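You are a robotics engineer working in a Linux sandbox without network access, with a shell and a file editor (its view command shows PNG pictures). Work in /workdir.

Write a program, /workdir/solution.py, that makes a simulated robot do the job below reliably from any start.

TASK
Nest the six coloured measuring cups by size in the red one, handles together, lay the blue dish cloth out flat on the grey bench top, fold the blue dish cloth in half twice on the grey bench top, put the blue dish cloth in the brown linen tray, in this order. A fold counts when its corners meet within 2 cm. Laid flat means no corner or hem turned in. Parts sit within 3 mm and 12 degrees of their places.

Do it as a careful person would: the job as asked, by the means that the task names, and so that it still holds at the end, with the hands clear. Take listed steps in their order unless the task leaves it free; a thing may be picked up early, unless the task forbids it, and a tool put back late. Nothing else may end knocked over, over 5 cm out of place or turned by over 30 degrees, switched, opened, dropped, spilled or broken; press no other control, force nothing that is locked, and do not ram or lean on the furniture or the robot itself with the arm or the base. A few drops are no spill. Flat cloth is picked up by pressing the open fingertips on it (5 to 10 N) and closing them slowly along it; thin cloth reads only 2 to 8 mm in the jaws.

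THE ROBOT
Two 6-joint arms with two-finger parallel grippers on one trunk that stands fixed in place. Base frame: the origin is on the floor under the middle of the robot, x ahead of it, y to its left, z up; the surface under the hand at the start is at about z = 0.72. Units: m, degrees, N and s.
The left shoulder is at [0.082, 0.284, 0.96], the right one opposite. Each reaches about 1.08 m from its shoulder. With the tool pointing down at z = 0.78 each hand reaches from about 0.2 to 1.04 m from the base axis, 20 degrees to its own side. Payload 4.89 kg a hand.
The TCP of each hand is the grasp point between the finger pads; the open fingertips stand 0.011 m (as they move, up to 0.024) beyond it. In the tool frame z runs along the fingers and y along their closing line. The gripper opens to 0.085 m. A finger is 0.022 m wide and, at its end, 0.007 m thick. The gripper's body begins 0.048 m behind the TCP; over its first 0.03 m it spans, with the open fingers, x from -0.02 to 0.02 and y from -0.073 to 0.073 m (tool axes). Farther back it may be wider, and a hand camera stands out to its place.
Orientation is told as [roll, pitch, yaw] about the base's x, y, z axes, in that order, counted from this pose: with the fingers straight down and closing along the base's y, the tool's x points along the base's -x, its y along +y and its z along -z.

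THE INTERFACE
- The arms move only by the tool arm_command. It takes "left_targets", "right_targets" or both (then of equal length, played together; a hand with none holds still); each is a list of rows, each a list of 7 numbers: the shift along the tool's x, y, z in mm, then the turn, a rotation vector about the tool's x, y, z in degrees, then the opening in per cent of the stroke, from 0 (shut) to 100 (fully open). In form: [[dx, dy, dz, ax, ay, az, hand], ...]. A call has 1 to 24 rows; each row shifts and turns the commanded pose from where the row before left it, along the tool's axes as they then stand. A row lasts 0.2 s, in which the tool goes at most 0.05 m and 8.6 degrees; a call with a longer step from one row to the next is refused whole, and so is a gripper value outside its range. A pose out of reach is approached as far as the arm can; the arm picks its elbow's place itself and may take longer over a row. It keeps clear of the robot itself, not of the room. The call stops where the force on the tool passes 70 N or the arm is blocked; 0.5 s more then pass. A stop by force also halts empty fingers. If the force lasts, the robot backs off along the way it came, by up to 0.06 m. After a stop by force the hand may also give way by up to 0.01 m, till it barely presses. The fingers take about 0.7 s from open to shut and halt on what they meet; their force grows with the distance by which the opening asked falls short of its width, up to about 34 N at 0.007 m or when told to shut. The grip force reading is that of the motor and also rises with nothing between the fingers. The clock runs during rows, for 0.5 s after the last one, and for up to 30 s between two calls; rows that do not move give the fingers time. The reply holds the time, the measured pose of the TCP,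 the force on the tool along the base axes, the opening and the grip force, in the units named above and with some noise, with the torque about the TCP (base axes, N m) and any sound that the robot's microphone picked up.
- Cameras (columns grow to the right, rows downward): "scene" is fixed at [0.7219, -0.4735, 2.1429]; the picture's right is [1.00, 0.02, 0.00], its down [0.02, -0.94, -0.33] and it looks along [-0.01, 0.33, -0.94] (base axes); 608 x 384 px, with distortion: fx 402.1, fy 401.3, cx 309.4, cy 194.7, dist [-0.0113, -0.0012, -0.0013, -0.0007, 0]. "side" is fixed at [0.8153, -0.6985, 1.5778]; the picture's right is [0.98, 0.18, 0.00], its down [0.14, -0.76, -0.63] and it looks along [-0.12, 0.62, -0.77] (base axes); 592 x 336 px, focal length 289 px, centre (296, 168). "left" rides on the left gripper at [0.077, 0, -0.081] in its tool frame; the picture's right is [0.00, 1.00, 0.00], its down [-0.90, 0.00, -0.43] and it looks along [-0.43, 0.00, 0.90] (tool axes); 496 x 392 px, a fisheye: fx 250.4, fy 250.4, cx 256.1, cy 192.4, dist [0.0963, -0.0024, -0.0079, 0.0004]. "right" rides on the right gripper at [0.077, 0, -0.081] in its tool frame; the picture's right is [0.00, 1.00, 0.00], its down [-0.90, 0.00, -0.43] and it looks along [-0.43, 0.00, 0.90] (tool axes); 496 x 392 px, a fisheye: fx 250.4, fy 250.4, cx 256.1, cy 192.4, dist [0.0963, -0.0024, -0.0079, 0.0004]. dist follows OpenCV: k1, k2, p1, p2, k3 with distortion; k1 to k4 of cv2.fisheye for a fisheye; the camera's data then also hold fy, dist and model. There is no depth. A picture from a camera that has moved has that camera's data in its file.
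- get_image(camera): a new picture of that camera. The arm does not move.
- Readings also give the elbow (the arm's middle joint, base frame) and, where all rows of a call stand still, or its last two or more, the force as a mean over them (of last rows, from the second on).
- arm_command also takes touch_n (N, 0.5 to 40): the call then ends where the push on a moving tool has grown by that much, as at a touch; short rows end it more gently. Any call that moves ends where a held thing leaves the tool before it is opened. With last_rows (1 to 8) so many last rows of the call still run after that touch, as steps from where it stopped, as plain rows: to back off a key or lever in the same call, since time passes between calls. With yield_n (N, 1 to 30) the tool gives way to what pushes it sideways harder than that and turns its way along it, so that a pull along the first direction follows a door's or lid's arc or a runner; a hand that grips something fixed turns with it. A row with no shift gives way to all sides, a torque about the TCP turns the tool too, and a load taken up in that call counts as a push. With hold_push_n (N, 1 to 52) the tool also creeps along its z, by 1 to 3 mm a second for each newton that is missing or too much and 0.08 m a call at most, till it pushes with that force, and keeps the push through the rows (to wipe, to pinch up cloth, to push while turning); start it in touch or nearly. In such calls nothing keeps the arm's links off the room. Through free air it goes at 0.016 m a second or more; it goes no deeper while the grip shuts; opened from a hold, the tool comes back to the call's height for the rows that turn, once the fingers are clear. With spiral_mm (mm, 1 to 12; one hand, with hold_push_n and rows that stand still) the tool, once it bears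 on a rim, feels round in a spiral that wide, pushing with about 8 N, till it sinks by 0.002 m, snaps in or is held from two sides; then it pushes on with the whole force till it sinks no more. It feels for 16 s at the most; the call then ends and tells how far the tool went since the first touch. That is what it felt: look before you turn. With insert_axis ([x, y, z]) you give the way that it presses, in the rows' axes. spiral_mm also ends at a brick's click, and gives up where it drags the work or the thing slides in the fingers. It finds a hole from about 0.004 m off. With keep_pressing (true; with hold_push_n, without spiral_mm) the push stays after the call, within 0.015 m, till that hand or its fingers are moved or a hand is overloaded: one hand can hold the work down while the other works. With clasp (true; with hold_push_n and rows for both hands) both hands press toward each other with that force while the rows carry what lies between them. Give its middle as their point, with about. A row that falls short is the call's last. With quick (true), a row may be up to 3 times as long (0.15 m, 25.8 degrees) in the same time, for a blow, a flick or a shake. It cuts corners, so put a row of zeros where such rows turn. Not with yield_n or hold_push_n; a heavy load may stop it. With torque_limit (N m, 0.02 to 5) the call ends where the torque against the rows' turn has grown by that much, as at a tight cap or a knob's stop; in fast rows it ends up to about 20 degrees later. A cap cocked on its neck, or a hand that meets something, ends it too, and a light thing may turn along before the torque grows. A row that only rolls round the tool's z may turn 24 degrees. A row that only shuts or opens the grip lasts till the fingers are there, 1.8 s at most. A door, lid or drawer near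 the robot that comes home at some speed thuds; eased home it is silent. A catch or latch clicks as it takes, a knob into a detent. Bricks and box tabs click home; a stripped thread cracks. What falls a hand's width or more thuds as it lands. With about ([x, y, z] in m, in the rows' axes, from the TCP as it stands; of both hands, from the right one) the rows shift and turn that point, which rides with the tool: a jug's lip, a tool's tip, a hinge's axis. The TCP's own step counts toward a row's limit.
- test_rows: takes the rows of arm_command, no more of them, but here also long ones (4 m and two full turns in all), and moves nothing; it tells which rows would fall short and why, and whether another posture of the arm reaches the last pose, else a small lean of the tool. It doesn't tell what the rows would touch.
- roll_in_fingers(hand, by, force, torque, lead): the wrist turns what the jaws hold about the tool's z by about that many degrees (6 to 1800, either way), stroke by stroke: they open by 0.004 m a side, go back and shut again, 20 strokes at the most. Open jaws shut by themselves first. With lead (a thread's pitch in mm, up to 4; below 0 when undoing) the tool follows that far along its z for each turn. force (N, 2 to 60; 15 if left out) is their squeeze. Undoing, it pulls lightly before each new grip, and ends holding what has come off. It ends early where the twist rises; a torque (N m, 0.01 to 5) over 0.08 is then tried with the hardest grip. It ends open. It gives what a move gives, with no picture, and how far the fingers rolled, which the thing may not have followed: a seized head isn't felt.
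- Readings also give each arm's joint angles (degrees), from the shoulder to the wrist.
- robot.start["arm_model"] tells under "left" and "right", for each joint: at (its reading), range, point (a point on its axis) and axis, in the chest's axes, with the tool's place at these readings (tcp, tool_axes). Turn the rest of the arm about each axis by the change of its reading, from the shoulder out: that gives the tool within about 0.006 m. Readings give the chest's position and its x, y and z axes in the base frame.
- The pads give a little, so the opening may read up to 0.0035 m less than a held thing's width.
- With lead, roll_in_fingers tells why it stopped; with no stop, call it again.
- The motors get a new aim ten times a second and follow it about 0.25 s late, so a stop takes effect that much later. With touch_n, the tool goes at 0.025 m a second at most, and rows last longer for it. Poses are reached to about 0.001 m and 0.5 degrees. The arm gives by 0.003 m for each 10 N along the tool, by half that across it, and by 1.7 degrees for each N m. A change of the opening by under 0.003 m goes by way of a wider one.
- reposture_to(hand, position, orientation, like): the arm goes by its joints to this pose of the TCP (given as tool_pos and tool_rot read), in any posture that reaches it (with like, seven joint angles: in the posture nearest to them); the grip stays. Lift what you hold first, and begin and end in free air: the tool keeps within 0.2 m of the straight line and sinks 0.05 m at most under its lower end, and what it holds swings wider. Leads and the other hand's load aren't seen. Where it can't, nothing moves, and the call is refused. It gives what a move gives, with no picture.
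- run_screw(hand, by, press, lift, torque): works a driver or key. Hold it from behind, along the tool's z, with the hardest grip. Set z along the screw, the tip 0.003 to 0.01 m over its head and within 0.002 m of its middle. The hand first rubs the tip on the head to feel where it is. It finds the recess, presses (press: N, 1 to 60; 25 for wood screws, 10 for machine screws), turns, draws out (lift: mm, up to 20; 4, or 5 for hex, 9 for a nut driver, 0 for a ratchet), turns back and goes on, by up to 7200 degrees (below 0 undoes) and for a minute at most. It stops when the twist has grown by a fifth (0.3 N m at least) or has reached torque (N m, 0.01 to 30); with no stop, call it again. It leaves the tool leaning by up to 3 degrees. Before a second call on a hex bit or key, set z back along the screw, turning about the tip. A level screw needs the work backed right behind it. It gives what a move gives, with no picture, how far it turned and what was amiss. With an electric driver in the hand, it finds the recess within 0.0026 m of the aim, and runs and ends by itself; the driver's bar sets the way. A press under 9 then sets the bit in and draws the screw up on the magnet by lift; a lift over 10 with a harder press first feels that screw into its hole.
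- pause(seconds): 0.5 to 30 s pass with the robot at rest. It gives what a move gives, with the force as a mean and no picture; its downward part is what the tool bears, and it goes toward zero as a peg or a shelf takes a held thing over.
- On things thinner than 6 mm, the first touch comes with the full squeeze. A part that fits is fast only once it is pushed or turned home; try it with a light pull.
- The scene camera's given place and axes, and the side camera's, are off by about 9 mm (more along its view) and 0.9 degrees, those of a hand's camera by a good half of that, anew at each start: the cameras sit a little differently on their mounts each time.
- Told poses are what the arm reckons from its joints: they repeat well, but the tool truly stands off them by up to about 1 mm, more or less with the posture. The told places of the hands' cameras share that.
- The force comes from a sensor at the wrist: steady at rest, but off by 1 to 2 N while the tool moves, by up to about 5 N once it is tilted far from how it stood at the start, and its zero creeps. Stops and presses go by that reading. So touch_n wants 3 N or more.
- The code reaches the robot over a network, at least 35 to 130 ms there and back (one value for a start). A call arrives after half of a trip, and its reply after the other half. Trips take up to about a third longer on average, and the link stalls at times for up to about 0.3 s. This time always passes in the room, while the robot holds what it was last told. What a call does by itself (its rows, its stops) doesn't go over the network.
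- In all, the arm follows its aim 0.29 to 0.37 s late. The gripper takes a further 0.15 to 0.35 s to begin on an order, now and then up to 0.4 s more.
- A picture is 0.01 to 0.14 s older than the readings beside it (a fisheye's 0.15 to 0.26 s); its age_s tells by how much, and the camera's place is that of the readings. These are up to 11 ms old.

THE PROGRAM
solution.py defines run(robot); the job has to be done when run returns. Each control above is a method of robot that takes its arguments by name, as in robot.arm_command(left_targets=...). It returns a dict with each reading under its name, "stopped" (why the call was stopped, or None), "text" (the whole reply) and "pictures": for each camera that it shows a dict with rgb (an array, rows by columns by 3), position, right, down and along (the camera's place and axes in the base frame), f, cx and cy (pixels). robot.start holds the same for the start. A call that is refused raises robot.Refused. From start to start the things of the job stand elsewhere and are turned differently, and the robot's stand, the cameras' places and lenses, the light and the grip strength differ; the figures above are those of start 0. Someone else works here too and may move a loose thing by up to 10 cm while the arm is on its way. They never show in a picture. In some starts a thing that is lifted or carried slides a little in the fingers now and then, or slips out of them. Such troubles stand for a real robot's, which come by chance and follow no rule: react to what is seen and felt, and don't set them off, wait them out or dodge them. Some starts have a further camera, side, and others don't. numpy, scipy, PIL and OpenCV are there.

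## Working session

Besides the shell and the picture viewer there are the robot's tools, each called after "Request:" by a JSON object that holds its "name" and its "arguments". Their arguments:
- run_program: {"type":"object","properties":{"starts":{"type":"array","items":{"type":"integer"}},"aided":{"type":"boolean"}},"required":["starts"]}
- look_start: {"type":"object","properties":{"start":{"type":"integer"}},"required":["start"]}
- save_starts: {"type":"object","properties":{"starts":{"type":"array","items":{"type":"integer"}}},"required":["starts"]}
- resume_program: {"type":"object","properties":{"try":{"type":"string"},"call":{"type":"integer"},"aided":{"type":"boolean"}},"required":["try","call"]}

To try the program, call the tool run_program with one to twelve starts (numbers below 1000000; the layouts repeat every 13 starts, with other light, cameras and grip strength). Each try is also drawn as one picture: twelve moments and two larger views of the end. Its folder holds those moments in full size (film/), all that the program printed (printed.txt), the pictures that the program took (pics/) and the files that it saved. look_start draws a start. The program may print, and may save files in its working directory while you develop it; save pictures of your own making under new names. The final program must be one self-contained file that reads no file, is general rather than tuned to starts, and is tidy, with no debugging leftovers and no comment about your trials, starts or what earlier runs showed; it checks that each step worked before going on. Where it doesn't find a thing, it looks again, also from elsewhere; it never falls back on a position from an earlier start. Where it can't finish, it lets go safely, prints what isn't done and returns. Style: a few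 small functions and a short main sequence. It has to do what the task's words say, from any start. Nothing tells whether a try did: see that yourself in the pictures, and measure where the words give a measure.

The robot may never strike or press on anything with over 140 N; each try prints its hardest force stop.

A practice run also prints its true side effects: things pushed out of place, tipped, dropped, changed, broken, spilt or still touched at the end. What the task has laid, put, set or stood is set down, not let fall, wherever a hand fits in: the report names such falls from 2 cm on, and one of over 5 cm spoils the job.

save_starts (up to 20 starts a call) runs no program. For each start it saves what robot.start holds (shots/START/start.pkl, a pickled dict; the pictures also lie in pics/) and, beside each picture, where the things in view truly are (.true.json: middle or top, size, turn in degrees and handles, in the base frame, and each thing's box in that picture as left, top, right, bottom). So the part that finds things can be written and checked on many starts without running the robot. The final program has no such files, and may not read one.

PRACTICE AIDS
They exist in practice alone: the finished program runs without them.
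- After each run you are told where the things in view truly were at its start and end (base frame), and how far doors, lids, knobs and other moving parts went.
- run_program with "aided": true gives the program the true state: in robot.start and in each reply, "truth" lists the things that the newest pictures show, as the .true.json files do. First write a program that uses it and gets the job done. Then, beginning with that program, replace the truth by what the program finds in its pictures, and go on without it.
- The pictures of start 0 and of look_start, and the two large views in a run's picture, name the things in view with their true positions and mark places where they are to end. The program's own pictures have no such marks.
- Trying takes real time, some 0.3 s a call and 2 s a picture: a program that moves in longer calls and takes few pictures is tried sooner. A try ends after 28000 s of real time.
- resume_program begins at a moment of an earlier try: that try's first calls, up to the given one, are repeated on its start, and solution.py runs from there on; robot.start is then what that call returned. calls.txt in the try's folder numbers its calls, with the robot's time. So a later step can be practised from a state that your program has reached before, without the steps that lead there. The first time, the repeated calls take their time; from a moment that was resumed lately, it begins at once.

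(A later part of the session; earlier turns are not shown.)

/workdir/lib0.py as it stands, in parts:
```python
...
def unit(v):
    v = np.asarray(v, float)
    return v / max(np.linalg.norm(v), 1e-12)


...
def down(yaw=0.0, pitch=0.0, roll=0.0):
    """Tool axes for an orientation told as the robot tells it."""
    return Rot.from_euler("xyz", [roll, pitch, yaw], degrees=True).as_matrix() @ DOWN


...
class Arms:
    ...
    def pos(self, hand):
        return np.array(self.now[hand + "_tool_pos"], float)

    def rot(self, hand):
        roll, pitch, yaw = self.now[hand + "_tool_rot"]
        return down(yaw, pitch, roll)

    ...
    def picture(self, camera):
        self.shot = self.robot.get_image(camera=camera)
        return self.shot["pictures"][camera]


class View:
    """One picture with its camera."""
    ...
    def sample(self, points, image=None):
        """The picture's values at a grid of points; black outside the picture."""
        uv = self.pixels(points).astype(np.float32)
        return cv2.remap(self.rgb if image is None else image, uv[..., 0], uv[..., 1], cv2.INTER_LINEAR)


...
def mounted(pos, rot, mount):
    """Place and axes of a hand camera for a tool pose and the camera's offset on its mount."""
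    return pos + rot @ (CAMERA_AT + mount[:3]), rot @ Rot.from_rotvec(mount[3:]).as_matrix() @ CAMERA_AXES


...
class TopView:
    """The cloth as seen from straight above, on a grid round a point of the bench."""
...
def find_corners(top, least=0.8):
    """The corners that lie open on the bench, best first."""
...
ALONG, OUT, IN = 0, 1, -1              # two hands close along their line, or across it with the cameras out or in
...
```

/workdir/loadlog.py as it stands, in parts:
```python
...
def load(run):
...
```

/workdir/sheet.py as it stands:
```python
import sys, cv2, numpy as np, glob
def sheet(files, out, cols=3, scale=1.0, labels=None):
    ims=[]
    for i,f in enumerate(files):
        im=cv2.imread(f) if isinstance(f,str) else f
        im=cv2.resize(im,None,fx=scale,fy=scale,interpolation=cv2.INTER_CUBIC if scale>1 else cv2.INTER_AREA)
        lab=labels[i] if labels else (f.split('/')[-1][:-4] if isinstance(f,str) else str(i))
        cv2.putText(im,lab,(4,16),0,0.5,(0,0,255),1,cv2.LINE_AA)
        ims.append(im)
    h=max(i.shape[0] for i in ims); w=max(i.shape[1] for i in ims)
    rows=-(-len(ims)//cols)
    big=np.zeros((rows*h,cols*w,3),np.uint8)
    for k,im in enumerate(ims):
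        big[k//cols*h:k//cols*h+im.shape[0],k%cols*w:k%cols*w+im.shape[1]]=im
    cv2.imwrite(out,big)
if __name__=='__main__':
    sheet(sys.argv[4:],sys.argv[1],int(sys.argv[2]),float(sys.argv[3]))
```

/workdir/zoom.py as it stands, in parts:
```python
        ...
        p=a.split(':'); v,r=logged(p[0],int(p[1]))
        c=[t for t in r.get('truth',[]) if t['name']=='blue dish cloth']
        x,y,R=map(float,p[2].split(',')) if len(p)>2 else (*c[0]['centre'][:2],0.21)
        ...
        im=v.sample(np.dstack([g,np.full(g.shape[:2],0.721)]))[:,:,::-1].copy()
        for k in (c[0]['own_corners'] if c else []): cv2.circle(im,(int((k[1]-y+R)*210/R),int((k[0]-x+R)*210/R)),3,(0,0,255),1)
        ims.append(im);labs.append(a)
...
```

```bash
cd /workdir && cat sm.sh && ./sm.sh runs/025* | cut -c1-220
```

```text
#!/bin/bash
# sm.sh rundirs : short cloth log
for d in "$@"; do echo "== $d"; sed -n '/^NESTED/,$p' $d/out.txt | sed 's/np.float64//g; s/[(),]//g; s/'"'"'//g; s/ None//g; s/plan facing/F/' | grep -v '^taut.* 0.[0-9]*$' | awk '/^pinch/{printf " | pinch %s %s", $3,$6; next} /^taut/{printf " | %s %s", $1,$2; next} {printf "\n%s", substr($0,1,210)}'; echo; done
== runs/025_start140

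NESTED 160.1
SEE 0 #27 p t 163.4 area 0.164 [] open 0.2 [164 94 62 205] 0.795 F 1 yaw -6 span 0.183/0.280 away 1 | pinch 0.0029 0.005
SEE 1 #28 p t 198.7 area 0.447 [98 78] open 0.46 [275 249 161 291] 0.766 F 1 yaw 37 span 0.220/0.220 away 1 | pinch 0.0025 0.0022
SEE 2 #29 p t 228.6 area 0.840 [99 91 95] open 0.88 [263 295 254 334] 0.75 F 0 yaw -3 span 0.234/0.248 away 0 | pinch 0.0083 0.0025 | taut 0.2313
SEE 3 #30 flat t 257.2 area 0.962 [97 97 97 96] open 0.99 [331 333 324 332] 0.733 | pinch 0.0022 0.0022
SEE 4 #31 fold1 t 284.9 area 0.482 [] open 0.53 [5 12 329 334 337 342] 0.734
BOX fold1 [0.709 -0.052] yaw 0.0 depth 0.168 width 0.326 filled 0.96 [[0.789 0.112 0.723] [0.781 -0.222 0.724] [0.79 -0.23 0.721] [0.79 0.107 0.721]] | pinch 0.0079 0.004
SEE 5 #32 fold2 t 325.6 area 0.244 [] open 0.26 [5 7 10 29 31 34] 0.75
BOX fold2 [0.695 -0.062] yaw -2.0 depth 0.168 width 0.170 filled 0.93 [[0.773 -0.15 0.725] [0.742 -0.151 0.721] [0.771 -0.153 0.721] [0.775 -0.144 0.721]]
scoop 0.0029 [0.9 1.5 -1.3]
bite 0.0032 [-0.46 1.44 2.6]
pic 33 bite left 340.3 [[0.771 -0.127 0.725] [0.753 -0.136 0.721] [0.779 -0.133 0.721] [0.773 -0.123 0.723]] 0.24 0.771
SEE 6 #34 tray t 366.0 area 0.218 [] open 0.24 [4 10 14 26 29 34] 0.774
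BOX tray [0.795 -0.414] yaw 22.4 depth 0.171 width 0.160 filled 0.87 [[0.885 -0.468 0.731] [0.884 -0.455 0.726] [0.907 -0.442 0.726] [0.884 -0.459 0.726]]
== runs/025_start141

NESTED 167.8
SEE 0 #29 p t 171.2 area 0.201 [90] open 0.22 [176 94 30 194] 0.782 F 1 yaw -43 span 0.220/0.280 away 1 | pinch 0.0032 0.008 | taut 0.2413
SEE 1 #30 p t 209.7 area 0.400 [99] open 0.4 [250 237 184 104] 0.772 F 1 yaw -40 span 0.202/0.280 away 1 | pinch 0.0021 0.0023 | taut 0.2031
SEE 2 #31 p t 246.2 area 0.812 [99 98 88] open 0.83 [284 266 287 223] 0.739 F 0 yaw -2 span 0.192/0.240 away 0 | pinch 0.0 0.0023
SEE 3 #32 p t 266.5 area 0.808 [99 99 93] open 0.83 [284 265 294 221] 0.739 F 0 yaw -2 span 0.210/0.256 away 0 | pinch 0.0027 0.0021
SEE 4 #33 p t 292.9 area 0.971 [93 97 94 77] open 0.97 [329 330 316 328] 0.733 F 0 yaw 1 span 0.254/0.274 away 1 | pinch 0.0 0.0021
SEE 5 #34 p t 309.6 area 0.950 [98 95 95 87] open 0.98 [321 323 322 332] 0.731 F 0 yaw 0 span 0.239/0.274 away 1 | pinch 0.0023 0.0021
SEE 6 #35 p t 339.2 area 0.977 [99 92 97 84] open 0.99 [329 333 330 330] 0.728 F 0 yaw -2 span 0.240/0.248 away 0 | pinch 0.0023 0.0023
SEE 7 #36 flat t 365.8 area 0.965 [99 98 96 90] open 0.98 [330 331 326 328] 0.732 | pinch 0.0021 0.0021
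SEE 8 #37 fold1 t 394.8 area 0.506 [] open 0.53 [4 9 326 330 334 338] 0.734
BOX fold1 [0.703 -0.054] yaw 0.0 depth 0.168 width 0.338 filled 0.97 [[0.787 -0.221 0.721] [0.787 -0.217 0.721] [0.789 0.117 0.721] [0.785 0.109 0.723]] | pinch 0.0036 0.0032
SEE 9 #38 fold2 t 429.8 area 0.236 [] open 0.26 [9 20 26 33 36 45] 0.762
BOX fold2 [0.69 -0.065] yaw -2.7 depth 0.162 width 0.170 filled 0.93 [[0.761 -0.141 0.726] [0.77 -0.138 0.726] [0.747 -0.162 0.722] [0.728 -0.155 0.724]]
scoop 0.0023 [-0.7 -1.7 -0.2]
bite 0.0036 [2.77 0.05 0.64]
pic 39 bite left 444.5 [[0.762 -0.13 0.725] [0.771 -0.126 0.725] [0.752 -0.145 0.724] [0.736 -0.142 0.725]] 0.24 0.773
SEE 10 #40 tray t 470.2 area 0.209 [] open 0.23 [4 14 18 22 26 30] 0.773
BOX tray [0.866 -0.412] yaw -33.7 depth 0.166 width 0.160 filled 0.86 [[0.895 -0.514 0.73] [0.899 -0.515 0.731] [0.878 -0.521 0.729] [0.869 -0.51 0.73]]
== runs/025_start142

NESTED 160.5
SEE 0 #25 p t 164.1 area 0.194 [89 80] open 0.22 [166 92 31 193] 0.79 F 1 yaw -20 span 0.202/0.280 away 1 | pinch 0.0063 0.0053 | taut 0.224
SEE 1 #26 p t 201.5 area 0.522 [99 82] open 0.52 [309 225 67 254] 0.766 F 1 yaw 43 span 0.220/0.220 away 1 | pinch 0.0023 0.004
SEE 2 #27 p t 240.4 area 0.863 [99 98 92] open 0.88 [269 247 273 337] 0.741 F 0 yaw -4 span 0.242/0.266 away 0 | pinch 0.0 0.002
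SEE 3 #28 p t 257.1 area 0.855 [98 98 93] open 0.87 [263 253 267 325] 0.739 F 0 yaw -3 span 0.232/0.256 away 0 | pinch 0.0083 0.0026 | taut 0.2349
SEE 4 #29 p t 283.9 area 0.955 [98 92 97 80] open 0.98 [322 331 326 328] 0.732 F 0 yaw 3 span 0.232/0.258 away 1 | pinch 0.0023 0.0017 | taut 0.2337
SEE 5 #30 p t 317.7 area 0.956 [98 97 86 84] open 0.98 [331 316 327 335] 0.733 F 0 yaw 2 span 0.234/0.248 away 0 | pinch 0.0026 0.002
SEE 6 #31 p t 345.4 area 0.962 [96 96 90 86] open 0.99 [318 328 333 323] 0.731 F 0 yaw -1 span 0.239/0.266 away 1 | pinch 0.0023 0.0023 | taut 0.2474
SEE 7 #32 flat t 374.5 area 0.976 [98 98 97 96] open 0.98 [334 333 331 330] 0.729 | pinch 0.0053 0.0043
SEE 8 #33 fold1 t 412.0 area 0.494 [] open 0.5 [5 6 332 333 336 337] 0.733
BOX fold1 [0.627 -0.028] yaw 0.0 depth 0.168 width 0.326 filled 0.98 [[0.711 0.135 0.725] [0.709 -0.201 0.726] [0.707 -0.202 0.721] [0.708 0.131 0.721]] | pinch 0.004 0.004
SEE 9 #34 fold2 t 448.1 area 0.239 [] open 0.25 [5 7 8 9 9 10] 0.758
BOX fold2 [0.617 -0.042] yaw -1.5 depth 0.166 width 0.171 filled 0.92 [[0.695 -0.13 0.729] [0.691 -0.127 0.721] [0.698 -0.126 0.722] [0.697 -0.122 0.724]]
scoop 0.0017 [1.4 1.5 0.8]
bite 0.0043 [1.06 1.66 2.64]
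pic 35 bite left 463.1 [[0.694 -0.123 0.729] [0.689 -0.12 0.721] [0.696 -0.119 0.722] [0.696 -0.116 0.724]] 0.23 0.765
SEE 10 #36 tray t 488.8 area 0.228 [] open 0.24 [5 8 10 12 13 16] 0.768
BOX tray [0.724 -0.393] yaw -39.1 depth 0.170 width 0.160 filled 0.91 [[0.746 -0.5 0.732] [0.745 -0.485 0.726] [0.754 -0.494 0.726] [0.749 -0.494 0.727]]
== runs/025_start143

NESTED 155.7
SEE 0 #25 p t 159.2 area 0.184 [81] open 0.22 [165 111 67 201] 0.794 F 1 yaw -49 span 0.162/0.280 away 1 | pinch 0.0024 0.0075 | taut 0.1505
SEE 1 #26 p t 197.7 area 0.469 [98 96] open 0.49 [252 291 70 188] 0.768 F 1 yaw -29 span 0.146/0.160 away 1 | pinch 0.0054 0.0031 | taut 0.1448
SEE 2 #27 p t 232.6 area 0.572 [98 84] open 0.62 [245 269 164 205] 0.746 F 1 yaw 85 span 0.190/0.190 away 1 | pinch 0.0048 0.0024
SEE 3 #28 p t 271.4 area 0.653 [99 92] open 0.69 [316 251 268 239] 0.753 F 1 yaw -3 span 0.220/0.220 away 1 | pinch 0.0031 0.0048
SEE 4 #29 p t 303.2 area 0.649 [99 93] open 0.71 [267 243 272 218] 0.754 F 1 yaw -88 span 0.190/0.190 away 1 | pinch 0.0048 0.0024
SEE 5 #30 p t 343.0 area 0.708 [98 76] open 0.73 [322 233 212 217] 0.75 F 1 yaw -1 span 0.221/0.250 away 1 | pinch 0.0041 0.0068 | taut 0.2257
SEE 6 #31 p t 376.2 area 0.837 [98 98 87] open 0.86 [301 269 328 220] 0.741 F 0 yaw -2 span 0.242/0.256 away 0 | pinch 0.0 0.0024
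SEE 7 #32 p t 392.2 area 0.824 [98 92 92] open 0.86 [303 264 326 216] 0.74 F 0 yaw -4 span 0.217/0.240 away 0 | pinch 0.0037 0.0024
SEE 8 #33 p t 423.6 area 0.937 [94 98 94 85] open 0.98 [333 317 332 325] 0.733 F 1 yaw 88 span 0.280/0.280 away 1 | pinch 0.0044 0.002
SEE 9 #34 p t 462.9 area 0.927 [97 96 89 79] open 0.97 [278 331 322 277] 0.743 F 0 yaw 0 span 0.228/0.240 away 0 | pinch 0.0024 0.0024
SEE 10 #35 p t 491.2 area 0.952 [93 98 87 92] open 0.98 [326 332 313 305] 0.737 F 1 yaw 0 span 0.280/0.280 away 1 | pinch 0.0031 0.0041
SEE 11 #36 p t 522.8 area 0.933 [99 99 89 88] open 0.96 [283 333 321 308] 0.748 F 0 yaw 0 span 0.228/0.250 away 0
!!SHORT left 530.6 [0.6494 0.074 0.7495] [0.6509 0.0939 0.7458] stopped in row 5 left hand: the held thing left the tool; the commanded pose is now the measured one 0.0316 [0.3 -0.7 2.1]
!!SHORT right 530.6 [0.6492 -0.1551 0.7491] [0.6501 -0.175 0.7454] stopped in row 5 left hand: the held thing left the tool; the commanded pose is now the measured one 0.0303 [0.2 1.1 1.6] | pinch 0.0316 0.0303
SEE 12 #37 p t 542.8 area 0.936 [99 98 95 92] open 0.96 [283 336 325 308] 0.748 F 0 yaw -5 span 0.234/0.258 away 1 | pinch 0.0044 0.0075
SEE 13 #38 p t 579.5 area 0.924 [99 98 79] open 0.96 [281 336 330 296] 0.74 F 0 yaw 6 span 0.236/0.248 away 0 | pinch 0.0027 0.0014
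== runs/025_start144

NESTED 160.7
SEE 0 #27 p t 164.3 area 0.199 [93] open 0.22 [180 95 74 192] 0.794 F 1 yaw -33 span 0.203/0.280 away 1 | pinch 0.0048 0.0044 | taut 0.256
SEE 1 #28 p t 204.2 area 0.502 [98 77 77] open 0.5 [225 216 170 55] 0.764 F 1 yaw -34 span 0.216/0.250 away 1 | pinch 0.004 0.002 | taut 0.2049
SEE 2 #29 p t 239.5 area 0.832 [99 99 86] open 0.87 [272 265 331 241] 0.753 F 0 yaw -2 span 0.231/0.240 away 0 | pinch 0.0024 0.0024
SEE 3 #30 flat t 266.2 area 0.973 [99 98 97 91] open 0.99 [333 330 335 332] 0.728 | pinch 0.002 0.002
SEE 4 #31 fold1 t 293.6 area 0.508 [] open 0.51 [5 7 331 335 337 341] 0.732
BOX fold1 [0.624 -0.067] yaw -0.4 depth 0.169 width 0.338 filled 0.97 [[0.703 -0.238 0.721] [0.706 -0.234 0.721] [0.711 0.103 0.721] [0.708 0.097 0.723]] | pinch 0.0044 0.004
SEE 5 #32 fold2 t 334.7 area 0.246 [] open 0.26 [5 5 5 7 11 13] 0.751
BOX fold2 [0.614 -0.075] yaw -1.0 depth 0.168 width 0.170 filled 0.94 [[0.683 -0.161 0.721] [0.688 -0.161 0.723] [0.695 -0.161 0.725] [0.684 -0.159 0.726]]
scoop 0.0 [-1.9 -1.2 -1.7]
SEE 6 #34 tray t 358.2 area 0.246 [] open 0.25 [5 5 6 8 12 13] 0.75
BOX tray [0.614 -0.072] yaw -2.1 depth 0.167 width 0.170 filled 0.94 [[0.684 -0.16 0.721] [0.688 -0.161 0.723] [0.696 -0.161 0.725] [0.684 -0.158 0.726]]
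== runs/025_start145

NESTED 164.9
SEE 0 #24 p t 168.5 area 0.211 [90] open 0.23 [199 90 52 221] 0.779 F 1 yaw -19 span 0.185/0.280 away 1 | pinch 0.0 0.0048
SEE 1 #25 p t 189.8 area 0.233 [] open 0.27 [205 94 138 200] 0.77 F 1 yaw -8 span 0.205/0.280 away 1 | pinch 0.0068 0.0073 | taut 0.2392
SEE 2 #26 p t 230.2 area 0.542 [99 89] open 0.54 [328 242 134 271] 0.763 F 0 yaw 58 span 0.186/0.250 away 0 | pinch 0.0024 0.0048 | taut 0.1942
SEE 3 #27 p t 260.1 area 0.810 [91 95 78] open 0.8 [329 249 227 249] 0.752 F 1 yaw 86 span 0.280/0.280 away 1 | pinch 0.0068 0.0077
SEE 4 #28 p t 297.9 area 0.855 [99 98 81 78] open 0.86 [296 297 332 281] 0.755 F 0 yaw 0 span 0.239/0.248 away 0 | pinch 0.0059 0.0024 | taut 0.2305
SEE 5 #29 p t 325.2 area 0.936 [95 86 84 86] open 0.95 [320 324 320 304] 0.734 F 0 yaw 0 span 0.239/0.248 away 1 | pinch 0.0024 0.0029
SEE 6 #30 p t 358.5 area 0.940 [98 98 82 78] open 0.97 [308 332 333 305] 0.735 F 0 yaw 1 span 0.245/0.266 away 0 | pinch 0.0024 0.002 | taut 0.2464
SEE 7 #31 p t 385.0 area 0.929 [96 91 92] open 0.95 [326 336 318 311] 0.741 F 0 yaw -1 span 0.244/0.266 away 1 | pinch 0.0029 0.0011
SEE 8 #32 p t 414.1 area 0.928 [99 98 92] open 0.97 [297 332 333 332] 0.739 F 0 yaw -1 span 0.254/0.264 away 0 | pinch 0.0024 0.002
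SEE 9 #33 p t 439.8 area 0.971 [94 97 96 84] open 0.99 [329 326 328 332] 0.731 F 0 yaw 3 span 0.228/0.240 away 1 | pinch 0.0035 0.0024
SEE 10 #34 p t 469.4 area 0.961 [99 98 86 78] open 1.0 [306 332 331 317] 0.73 F 0 yaw -1 span 0.230/0.240 away 0 | pinch 0.0024 0.0024
SEE 11 #35 p t 496.4 area 0.943 [93 96 92 82] open 0.97 [318 307 311 309] 0.734 F 0 yaw 0 span 0.229/0.250 away 1 | pinch 0.0024 0.0055 | taut 0.227
SEE 12 #36 flat t 527.7 area 0.980 [99 98 96 92] open 1.0 [322 333 333 319] 0.728 | pinch 0.0068 0.0024
SEE 13 #37 fold1 t 560.7 area 0.478 [] open 0.52 [13 24 309 312 332 334] 0.743
BOX fold1 [0.621 0.079] yaw 1.1 depth 0.163 width 0.336 filled 0.95 [[0.688 0.239 0.726] [0.7 0.242 0.731] [0.711 -0.092 0.721] [0.702 -0.07 0.723]] | pinch 0.0048 0.0108
SEE 14 #38 fold2 t 596.2 area 0.295 [] open 0.32 [59 61 78 104 111 153] 0.753
BOX fold2 [0.632 0.106] yaw -5.9 depth 0.198 width 0.225 filled 0.72 [[0.716 0.021 0.721] [0.745 0.127 0.733] [0.694 0.096 0.721] [0.664 -0.003 0.734]]
== runs/025_start146

NESTED 162.3
SEE 0 #24 p t 165.8 area 0.196 [90 85] open 0.24 [197 97 49 225] 0.784 F 1 yaw -3 span 0.230/0.280 away 1 | pinch 0.0053 0.0067
SEE 1 #26 p t 205.3 area 0.341 [97] open 0.37 [318 220 228 260] 0.771 F 1 yaw 3 span 0.280/0.280 away 1 | pinch 0.0036 0.0043
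SEE 2 #28 p t 241.3 area 0.385 [95] open 0.42 [265 264 270 219] 0.77 F 1 yaw -44 span 0.176/0.235 away 1 | pinch 0.0048 0.0024 | taut 0.168
SEE 3 #29 p t 277.1 area 0.478 [98 84 85] open 0.5 [261 267 227 30] 0.772 F 1 yaw 76 span 0.250/0.250 away 1 | pinch 0.0024 0.0029
SEE 4 #30 p t 315.5 area 0.688 [99 92 97 78] open 0.74 [233 251 275 232] 0.749 F 1 yaw -90 span 0.270/0.280 away 1 | pinch 0.004 0.0024 | taut 0.2574
SEE 5 #31 p t 360.7 area 0.752 [98 97 79] open 0.76 [218 298 270 270] 0.752 F 0 yaw -1 span 0.177/0.258 away 0 | pinch 0.0029 0.0012
SEE 6 #32 p t 379.8 area 0.694 [96 85] open 0.72 [208 289 271 271] 0.752 F 1 yaw -95 span 0.160/0.160 away 1 | pinch 0.0036 0.0024
SEE 7 #33 p t 424.4 area 0.771 [98 98 97 92] open 0.79 [283 242 331 320] 0.754 F 0 yaw 0 span 0.218/0.250 away 1 | pinch 0.0024 0.0043 | taut 0.2276
SEE 8 #34 p t 458.8 area 0.953 [98 98 92 79] open 0.97 [299 335 334 329] 0.736 F 0 yaw 3 span 0.242/0.266 away 0 | pinch 0.0024 0.0
SEE 9 #35 p t 475.1 area 0.934 [96 93 92 89] open 0.96 [304 321 332 331] 0.737 F 0 yaw 0 span 0.248/0.264 away 1 | pinch 0.004 0.0036
SEE 10 #36 flat t 503.4 area 0.961 [98 96 95 92] open 0.98 [327 335 336 329] 0.729 | pinch 0.0019 0.0019
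SEE 11 #37 fold1 t 535.5 area 0.488 [] open 0.52 [4 5 331 333 335 337] 0.732
BOX fold1 [0.649 0.024] yaw -1.7 depth 0.168 width 0.328 filled 0.97 [[0.729 -0.144 0.721] [0.738 0.193 0.721] [0.74 0.189 0.722] [0.726 -0.142 0.723]] | pinch 0.0032 0.0032
SEE 12 #38 fold2 t 570.3 area 0.225 [] open 0.28 [3 7 27 30 31 33] 0.752
BOX fold2 [0.642 0.019] yaw 0.0 depth 0.162 width 0.170 filled 0.89 [[0.741 -0.048 0.722] [0.739 -0.05 0.723] [0.715 -0.069 0.724] [0.715 -0.063 0.721]]
scoop 0.0043 [1.3 -0.5 -3.1]
bite 0.0032 [0.04 -2.96 -0.77]
pic 39 bite left 585.5 [[0.739 -0.05 0.722] [0.737 -0.052 0.723] [0.714 -0.068 0.724] [0.713 -0.063 0.721]] 0.25 0.763
SEE 13 #40 tray t 612.0 area 0.202 [] open 0.24 [2 14 15 15 26 27] 0.775
BOX tray [0.711 -0.281] yaw 1.4 depth 0.157 width 0.170 filled 0.82 [[0.809 -0.35 0.726] [0.809 -0.351 0.728] [0.789 -0.368 0.728] [0.795 -0.355 0.726]]
== runs/025_start147

NESTED 135.9
SEE 0 #25 p t 140.8 area 0.186 [84 82] open 0.23 [178 101 32 223] 0.779 F 1 yaw 5 span 0.166/0.280 away 1 | pinch 0.0065 0.0027 | taut 0.2648
SEE 1 #26 p t 180.7 area 0.635 [98] open 0.63 [333 301 122 290] 0.755 F 1 yaw 41 span 0.250/0.250 away 1
!!SHORT left 191.9 [0.6858 -0.007 0.7498] [0.6873 -0.0075 0.745] stopped in row 10 right hand: the held thing left the tool; the commanded pose is now the measured one 0.0046 [0.43 -0.12 6.45]
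!!SHORT right 191.9 [0.8546 -0.1937 0.7499] [0.8549 -0.1936 0.7463] stopped in row 10 right hand: the held thing left the tool; the commanded pose is now the measured one 0.0049 [-0.71 -0.67 6.57] | pinch 0.0046 0.0049
SEE 2 #27 p t 208.0 area 0.809 [99 96 81] open 0.84 [278 306 273 336] 0.75 F 0 yaw 0 span 0.226/0.240 away 0 | pinch 0.0023 0.0023
SEE 3 #28 p t 239.5 area 0.975 [97 92 97 84] open 0.99 [329 326 323 329] 0.741 F 0 yaw 0 span 0.226/0.240 away 1 | pinch 0.0023 0.0023 | taut 0.2254
SEE 4 #29 p t 273.1 area 0.979 [98 92 95 81] open 1.0 [334 317 321 335] 0.73 F 0 yaw 0 span 0.226/0.240 away 0 | pinch 0.0023 0.0023
SEE 5 #30 p t 303.7 area 0.974 [97 95 87 82] open 1.0 [332 321 320 327] 0.731 F 0 yaw 1 span 0.243/0.266 away 1 | pinch 0.0023 0.0
SEE 6 #31 flat t 324.5 area 0.965 [96 94 94 94] open 0.99 [332 312 319 331] 0.73 | pinch 0.0019 0.0019
SEE 7 #32 fold1 t 352.0 area 0.491 [] open 0.52 [7 27 316 319 337 341] 0.737
BOX fold1 [0.706 -0.025] yaw 0.0 depth 0.170 width 0.326 filled 0.96 [[0.785 0.142 0.725] [0.774 -0.177 0.733] [0.785 -0.199 0.721] [0.789 0.138 0.721]] | pinch 0.003 0.0034
SEE 8 #33 fold2 t 385.5 area 0.246 [] open 0.26 [9 9 10 30 37 38] 0.752
BOX fold2 [0.69 -0.033] yaw -5.0 depth 0.166 width 0.168 filled 0.96 [[0.765 -0.118 0.73] [0.731 -0.105 0.721] [0.767 -0.118 0.721] [0.758 -0.119 0.723]]
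scoop 0.0087 [-0.9 -0.8 -1.3]
bite 0.0042 [1.71 0.15 -0.3]
pic 34 bite left 400.0 [[0.753 -0.108 0.732] [0.732 -0.102 0.721] [0.768 -0.114 0.721] [0.748 -0.111 0.725]] 0.25 0.772
SEE 9 #35 tray t 425.0 area 0.244 [] open 0.27 [9 17 22 26 28 40] 0.757
BOX tray [0.876 -0.341] yaw -11.8 depth 0.178 width 0.166 filled 0.90 [[0.934 -0.431 0.738] [0.921 -0.418 0.726] [0.956 -0.437 0.726] [0.929 -0.432 0.731]]
```

```bash
cd /workdir && python an.py 025 | tail -70; cat tops.py
```

```text
61 34
hands 65
a 0.006: n22 thick 0.0909 miss 0.0909 | 0.01: n43 thick 0.093 miss 0.163
b 0.01: n33 thick 0.121 miss 0.121 | 0.016: n32 thick 0.0625 miss 0.156
gap 0.034: n26 thick 0.0385 miss 0.192 | 0.042: n39 thick 0.128 miss 0.103
force 7: n65 thick 0.0923 miss 0.138
rows 8: n65 thick 0.0923 miss 0.138
away False: n40 thick 0.125 miss 0.175 | True: n25 thick 0.04 miss 0.08
a 0.006: n9 open 0.98 min 319 ok 0.778 | 0.01: n15 open 0.982 min 315 ok 0.6
b 0.01: n13 open 0.98 min 313 ok 0.615 | 0.016: n11 open 0.983 min 320 ok 0.727
gap 0.034: n8 open 0.976 min 320 ok 0.75 | 0.042: n16 open 0.984 min 315 ok 0.625
taut 0.014: n17 open 0.983 min 317 ok 0.706 | 0.024: n7 open 0.977 min 315 ok 0.571
wider 0: n7 open 0.977 min 315 ok 0.714 | 0.008: n17 open 0.983 min 317 ok 0.647
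rforce 6: n12 open 0.984 min 318 ok 0.75 | 9: n12 open 0.978 min 315 ok 0.583
away False: n14 open 0.979 min 318 ok 0.714 | True: n10 open 0.984 min 315 ok 0.6
inset 0.029: n27 done 0.963 open 0.67
force 7: n27 done 0.963 open 0.67
rows 8: n27 done 0.963 open 0.67
140 2 to     -3 a=6 b=16 gap=42 taut=14 wider=8 6 [83 25] 0.88 -> 0.99 [324 331 332 333] F
141 3 to     -2 a=10 b=10 gap=34 taut=14 wider=0 9 [27 21] 0.83 -> 0.97 [316 328 329 330] 
141 5 away    0 a=6 b=16 gap=34 taut=24 wider=0 6 [23 21] 0.98 -> 0.99 [329 330 330 333] 
141 6 to     -2 a=6 b=16 gap=42 taut=14 wider=8 6 [23 23] 0.99 -> 0.98 [326 328 330 331] F
142 3 to     -3 a=10 b=16 gap=34 taut=14 wider=8 9 [83 26] 0.87 -> 0.98 [322 326 328 330] 
142 4 away    3 a=6 b=10 gap=42 taut=24 wider=0 6 [23 17] 0.98 -> 0.98 [316 326 331 335] 
142 5 to      2 a=6 b=10 gap=42 taut=14 wider=8 9 [26 20] 0.98 -> 0.99 [318 322 328 333] 
142 6 away   -1 a=10 b=16 gap=34 taut=24 wider=8 9 [23 23] 0.99 -> 0.98 [330 331 333 334] F
143 7 to     -4 a=10 b=16 gap=42 taut=14 wider=0 6 [37 23] 0.86 -> 0.98 [317 325 332 333] 
143 9 to      0 a=10 b=10 gap=42 taut=14 wider=8 6 [23 23] 0.97 -> 0.98 [305 313 325 332] 
144 2 to     -2 a=10 b=10 gap=42 taut=14 wider=8 6 [23 23] 0.87 -> 0.99 [330 332 333 335] F
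145 4 to      0 a=6 b=10 gap=42 taut=14 wider=8 9 [59 23] 0.86 -> 0.95 [303 319 320 324] 
145 5 away    0 a=6 b=16 gap=42 taut=14 wider=0 9 [23 28] 0.95 -> 0.97 [305 307 332 333] 
145 6 to      1 a=10 b=10 gap=34 taut=24 wider=8 9 [23 20] 0.97 -> 0.95 [311 317 326 336] 
145 7 away   -1 a=10 b=10 gap=34 taut=24 wider=0 6 [28 11] 0.95 -> 0.97 [297 331 332 333] 
145 8 to     -1 a=6 b=16 gap=34 taut=14 wider=8 9 [23 20] 0.97 -> 0.99 [325 328 328 331] 
145 9 away    3 a=10 b=16 gap=42 taut=14 wider=8 9 [35 23] 0.99 -> 1.0 [306 317 331 332] 
145 10 to     -1 a=10 b=16 gap=42 taut=14 wider=8 6 [23 23] 1.0 -> 0.97 [306 309 311 318] 
145 11 away    0 a=10 b=10 gap=42 taut=24 wider=8 6 [23 55] 0.97 -> 1.0 [319 321 333 333] F
146 7 away    0 a=10 b=10 gap=42 taut=24 wider=8 9 [23 43] 0.79 -> 0.97 [298 329 334 334] 
146 9 away    0 a=6 b=16 gap=34 taut=14 wider=0 6 [40 36] 0.96 -> 0.98 [327 329 335 336] F
147 2 to      0 a=10 b=10 gap=42 taut=14 wider=8 9 [23 23] 0.84 -> 0.99 [322 326 329 329] 
147 3 away    0 a=10 b=10 gap=42 taut=14 wider=8 6 [23 23] 0.99 -> 1.0 [317 320 334 335] 
147 4 to      0 a=10 b=10 gap=42 taut=14 wider=8 9 [23 23] 1.0 -> 1.0 [319 321 327 332] 
import sys,glob,cv2,numpy as np
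# tops.py OUT SCALE pattern rundirs : one row per run
out,scale,pat=sys.argv[1],float(sys.argv[2]),sys.argv[3]
rows=[]
for d in sys.argv[4:]:
    fs=sorted(f for p in pat.split(',') for f in glob.glob(d+'/top_*_'+p+'.png')); r=[]
    for f in fs:
        im=cv2.resize(cv2.imread(f),(int(281*scale),)*2,interpolation=cv2.INTER_AREA)
        cv2.putText(im,d.split('start')[-1]+' '+f.split('top_')[-1][:-4],(2,12),0,0.42,(0,0,255),1); r.append(im)
    if r: rows.append(np.hstack(r))
W=1900; lines=[]
for r in rows:
    for k in range(0,r.shape[1],W//r.shape[0]*r.shape[0]):
        part=r[:,k:k+W//r.shape[0]*r.shape[0]]
        if lines and lines[-1].shape[1]+part.shape[1]+8<=W and k==0: lines[-1]=np.hstack([lines[-1],np.full((part.shape[0],8,3),255,np.uint8),part])
        else: lines.append(part)
w=max(l.shape[1] for l in lines)
cv2.imwrite(out,np.vstack([np.pad(l,((0,2),(0,w-l.shape[1]),(0,0))) for l in lines]))
```

```bash
cd /workdir && python tops.py view/a.png 0.85 'flat,fold1,fold2,tray' runs/025*
```

```text
(no output)
```

View /workdir/view/a.png

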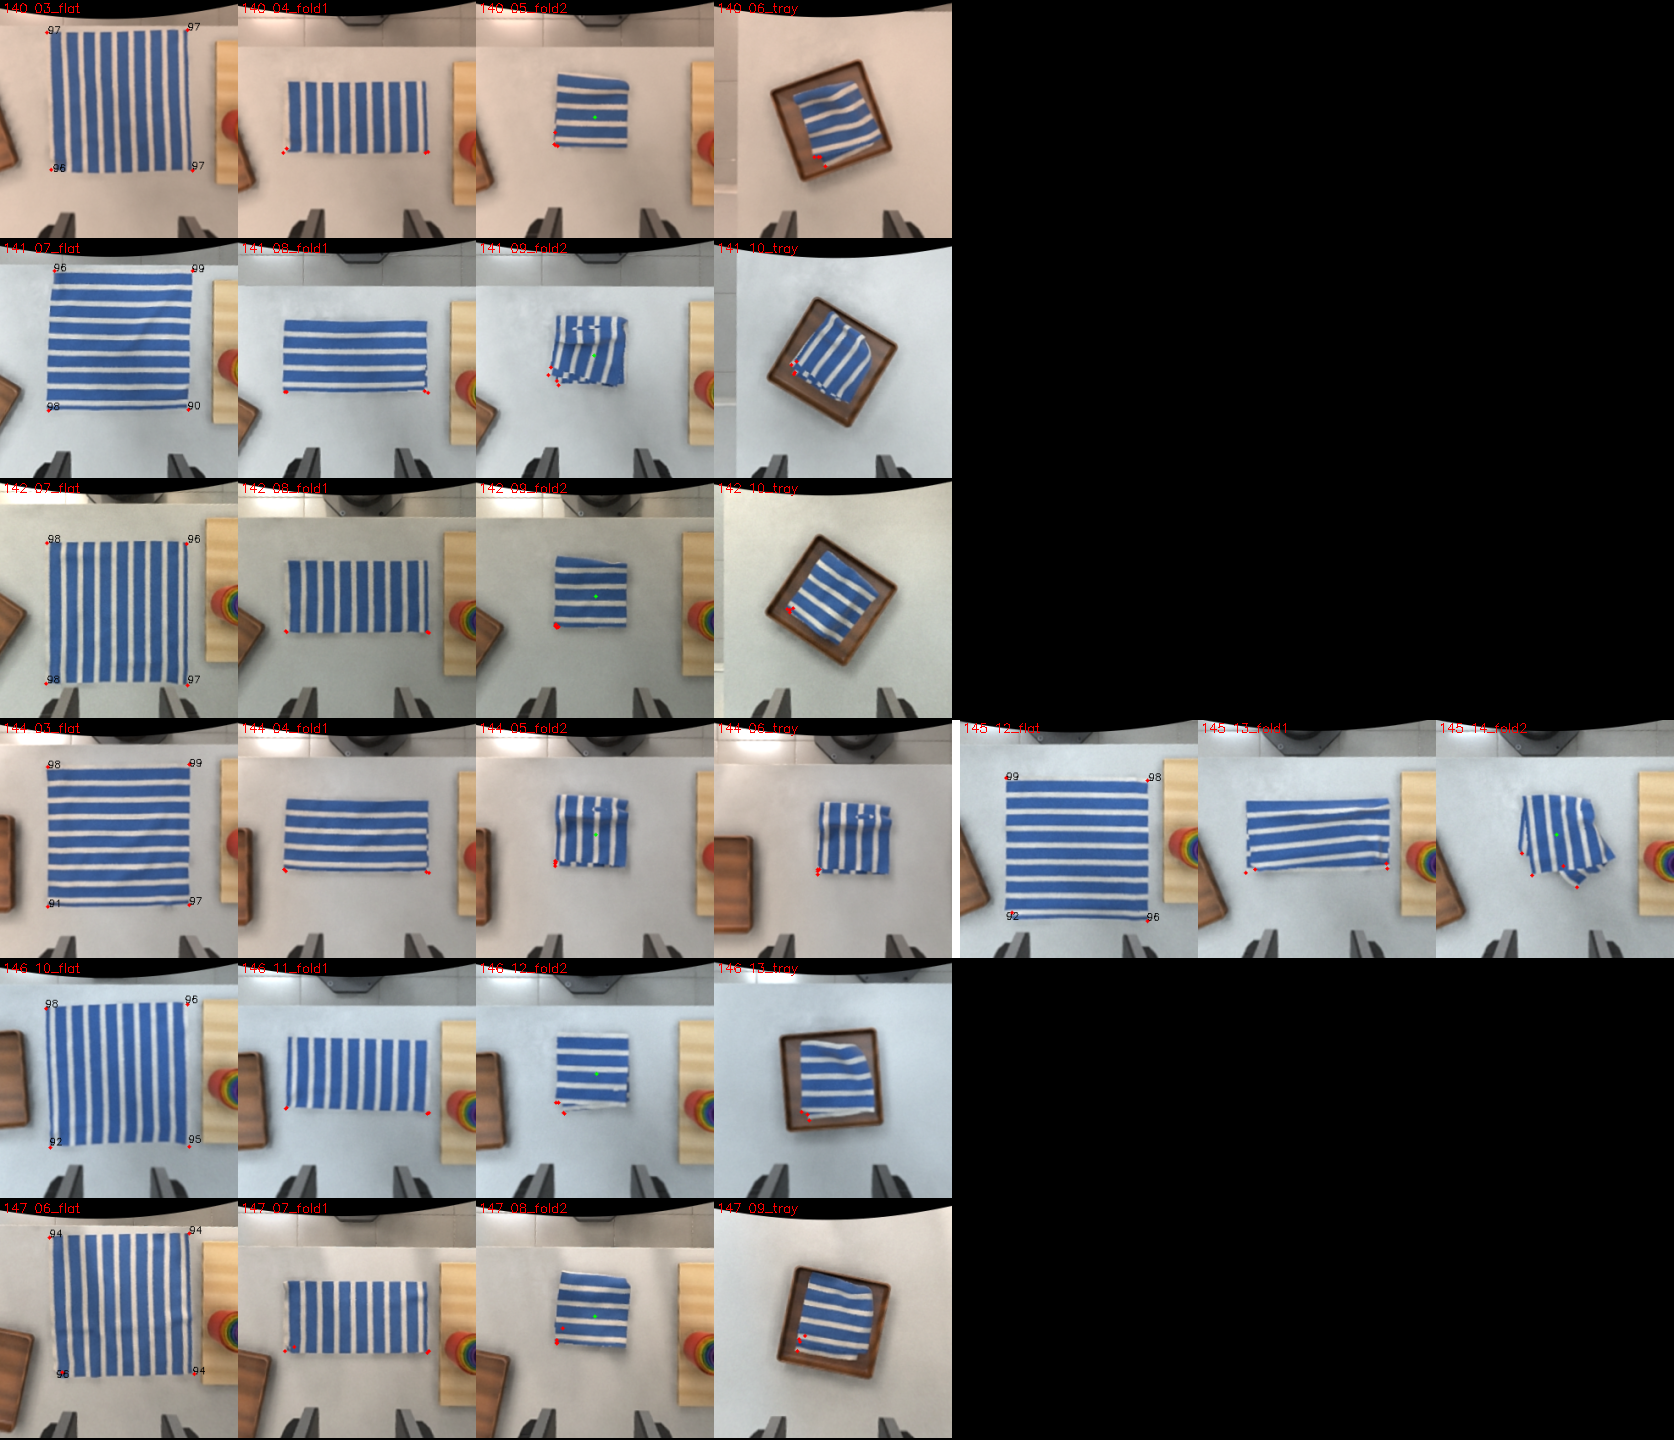

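```bash
cd /workdir && cat zoom.py loadlog.py; cat > corners.py <<'E'
import sys,numpy as np,cv2
from lib0 import *
from loadlog import load
# corners.py OUT run:idx ... : close-ups of the four true corners
def view_of(e):
    tag,hand,d=e; v=View(d['pictures'][hand])
    if 'mount' in d:
        r,p,y=d[hand+'_tool_rot']; v.pos,v.axes=mounted(np.array(d[hand+'_tool_pos']),down(y,p,r),d['mount'][0])
    return v,d
tiles=[];logs={}
for a in sys.argv[2:]:
    run,idx=a.split(':'); 
    if run not in logs: logs[run]=load('runs/'+run)
    for i in idx.split(','):
        v,d=view_of(logs[run][int(i)]); c=[t for t in d['truth'] if t['name']=='blue dish cloth'][0]; oc=np.array(c['own_corners'])
        mid=oc.mean(0); mid[2]=0.721; top=TopView(v,mid); cs=find_corners(top); row=[]
        for k in oc:
            m=k+0.02*unit(mid-k); g=np.stack(np.mgrid[-55:55,-55:55],-1)*0.001
            pts=np.concatenate([m[:2]+g,np.full((110,110,1),0.721)],-1)
            im=v.sample(pts)[:,:,::-1].astype(np.float32); im=np.clip(im*230/np.percentile(im,97),0,255).astype(np.uint8)
            im=cv2.resize(im,None,fx=1.4,fy=1.4,interpolation=cv2.INTER_CUBIC)
            px=lambda q:tuple(int(round(x)) for x in ((q-m)[1::-1]*1000+55)*1.4)
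            cv2.circle(im,px(k),2,(0,0,255),-1)
            n=min(cs,key=lambda s:np.linalg.norm(s.pos-k)); dd=np.linalg.norm((n.pos-k)[:2])
            cv2.putText(im,'%s:%s z%d f%d d%d'%(run[-3:],i,round((k[2]-0.72)*1000),n.fit*100,dd*1000),(1,10),0,0.36,(0,0,0),1)
            row.append(np.pad(im,((0,1),(0,1),(0,0))))
        tiles.append(np.pad(np.hstack(row),((0,0),(0,6),(0,0))))
while len(tiles)%3: tiles.append(tiles[0]*0)
cv2.imwrite(sys.argv[1],np.vstack([np.hstack(tiles[i:i+3]) for i in range(0,len(tiles),3)]))
E
python corners.py view/a.png 025_start141:33,34,35,36 025_start142:29,30,31 025_start143:33,35 025_start145:29,31,33,34,35,36 025_start146:34,35 025_start147:28,29,30,31
```

```text
"""zoom.py OUT COLS SCALE run:idx[:x,y,reach] ... rectified pictures of logged views"""
import sys,pickle
from lib0 import *
from sheet import sheet
from loadlog import load
def logged(run,idx):
    tag,cam,r=load(run)[idx]
    v=View(r['pictures'][cam])
    if 'mount' in r:
        ro=r[cam+'_tool_rot']; v.pos,v.axes=mounted(np.array(r[cam+'_tool_pos']),down(ro[2],ro[1],ro[0]),r['mount'][0])
    return v,r
if __name__=='__main__':
    ims=[];labs=[]
    for a in sys.argv[4:]:
        p=a.split(':'); v,r=logged(p[0],int(p[1]))
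        c=[t for t in r.get('truth',[]) if t['name']=='blue dish cloth']
        x,y,R=map(float,p[2].split(',')) if len(p)>2 else (*c[0]['centre'][:2],0.21)
        g=np.stack(np.meshgrid(np.arange(x-R,x+R,R/210),np.arange(y-R,y+R,R/210),indexing='ij'),-1)
        im=v.sample(np.dstack([g,np.full(g.shape[:2],0.721)]))[:,:,::-1].copy()
        for k in (c[0]['own_corners'] if c else []): cv2.circle(im,(int((k[1]-y+R)*210/R),int((k[0]-x+R)*210/R)),3,(0,0,255),1)
        ims.append(im);labs.append(a)
    sheet(ims,sys.argv[1],int(sys.argv[2]),float(sys.argv[3]),labs)
import pickle
def load(run):
    out=[]
    with open((run if '/' in run else 'runs/'+run)+'/log.pkl','rb') as f:
        while True:
            try: e=pickle.load(f)
            except EOFError: return out
            if isinstance(e,list): return e
            out.append(e)
```

View /workdir/view/a.png

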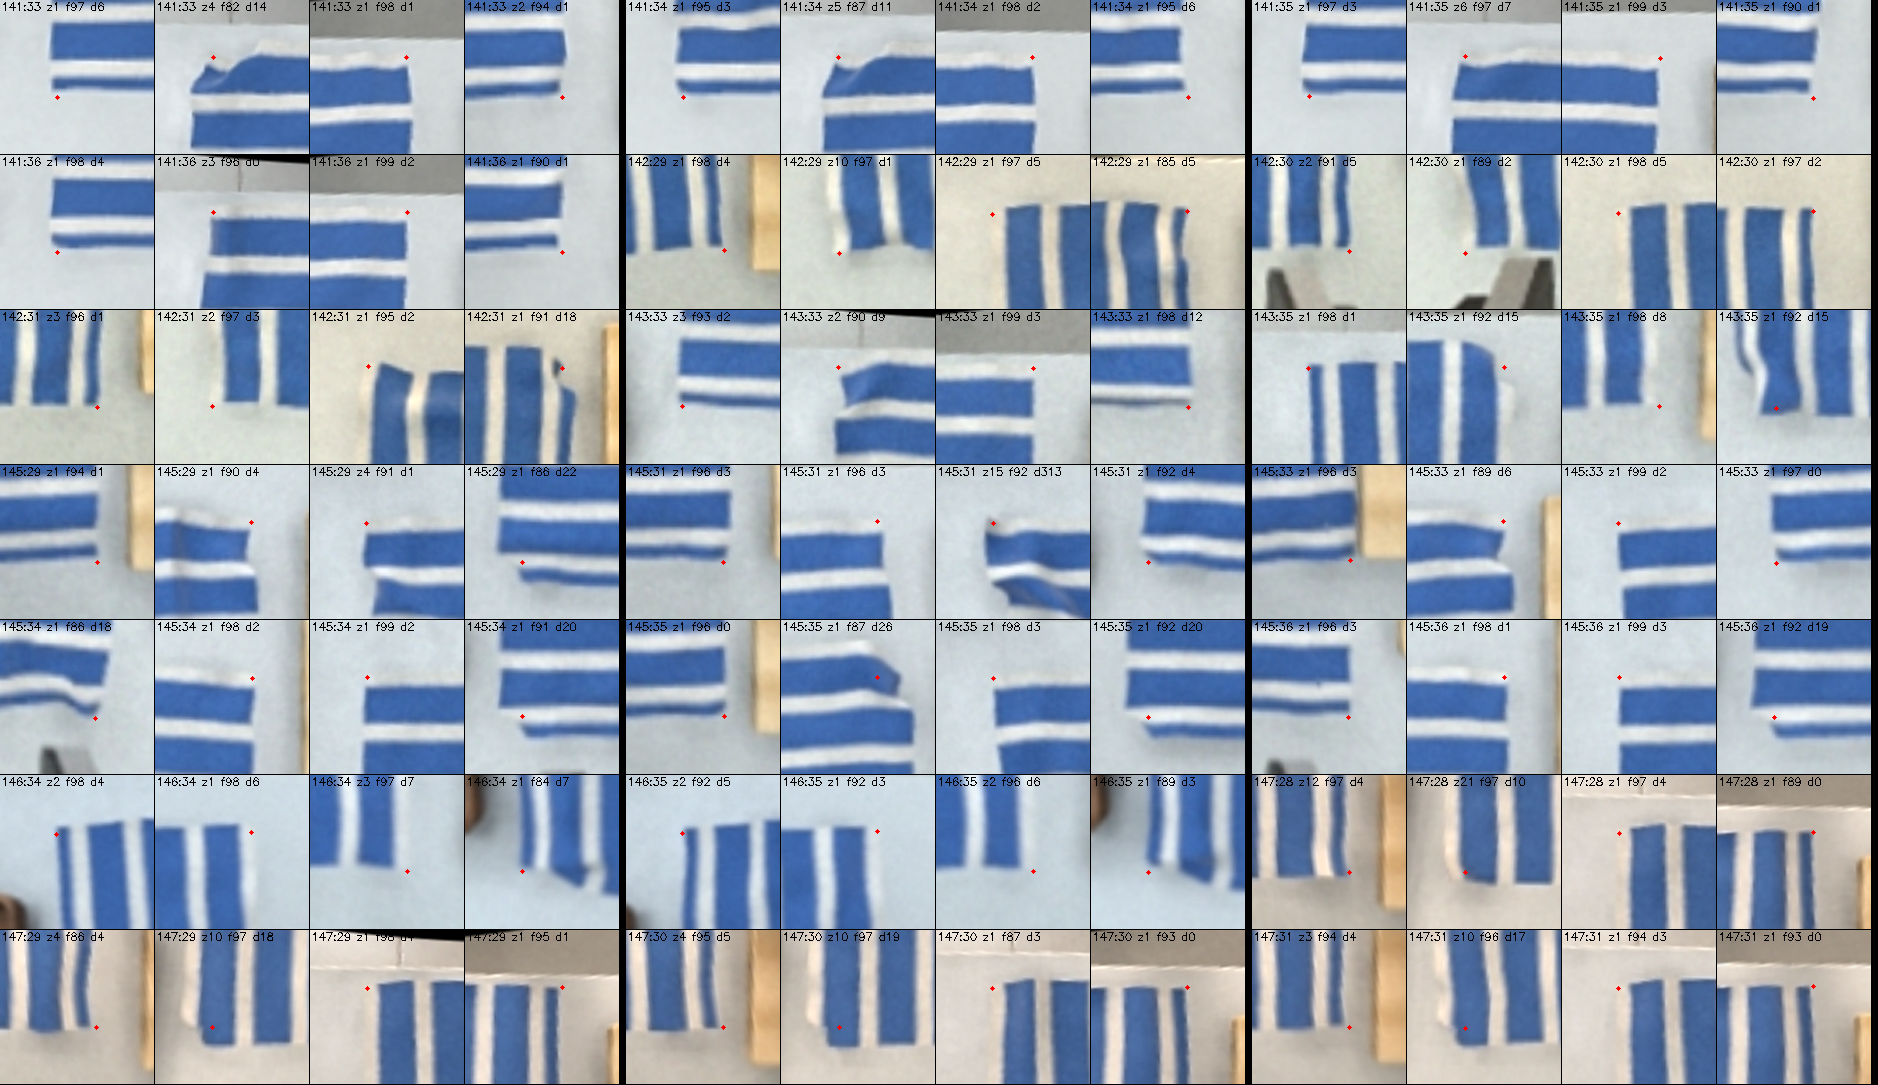

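```bash
cd /workdir && python corners.py view/a.png 025_start140:30,31 025_start144:30,31 025_start142:32,33 && python zoom.py view/b.png 4 1.0 025_start140:30 025_start140:31 025_start140:32:0.7,-0.06,0.12 025_start141:38:0.69,-0.06,0.12 025_start146:38:0.645,0.02,0.12 025_start142:34:0.62,-0.04,0.12 025_start144:32:0.615,-0.075,0.12 025_start145:37 && python - <<'E'
import cv2,numpy as np
a=cv2.imread('/workdir/view/a.png');b=cv2.imread('/workdir/view/b.png');w=max(a.shape[1],b.shape[1])
cv2.imwrite('/workdir/view/a.png',np.vstack([np.pad(x,((0,0),(0,w-x.shape[1]),(0,0))) for x in (a,b)]))
E
for s in 145 147; do grep -n get_image runs/025_start$s/calls.txt | tail -5; done
```

```text
207:207 469.5 s get_image
218:218 496.5 s get_image
229:229 527.8 s get_image
238:238 560.7 s get_image
248:248 596.2 s get_image
162:162 324.5 s get_image
171:171 352.0 s get_image
181:181 385.6 s get_image
186:186 400.1 s get_image
195:195 425.0 s get_image
```

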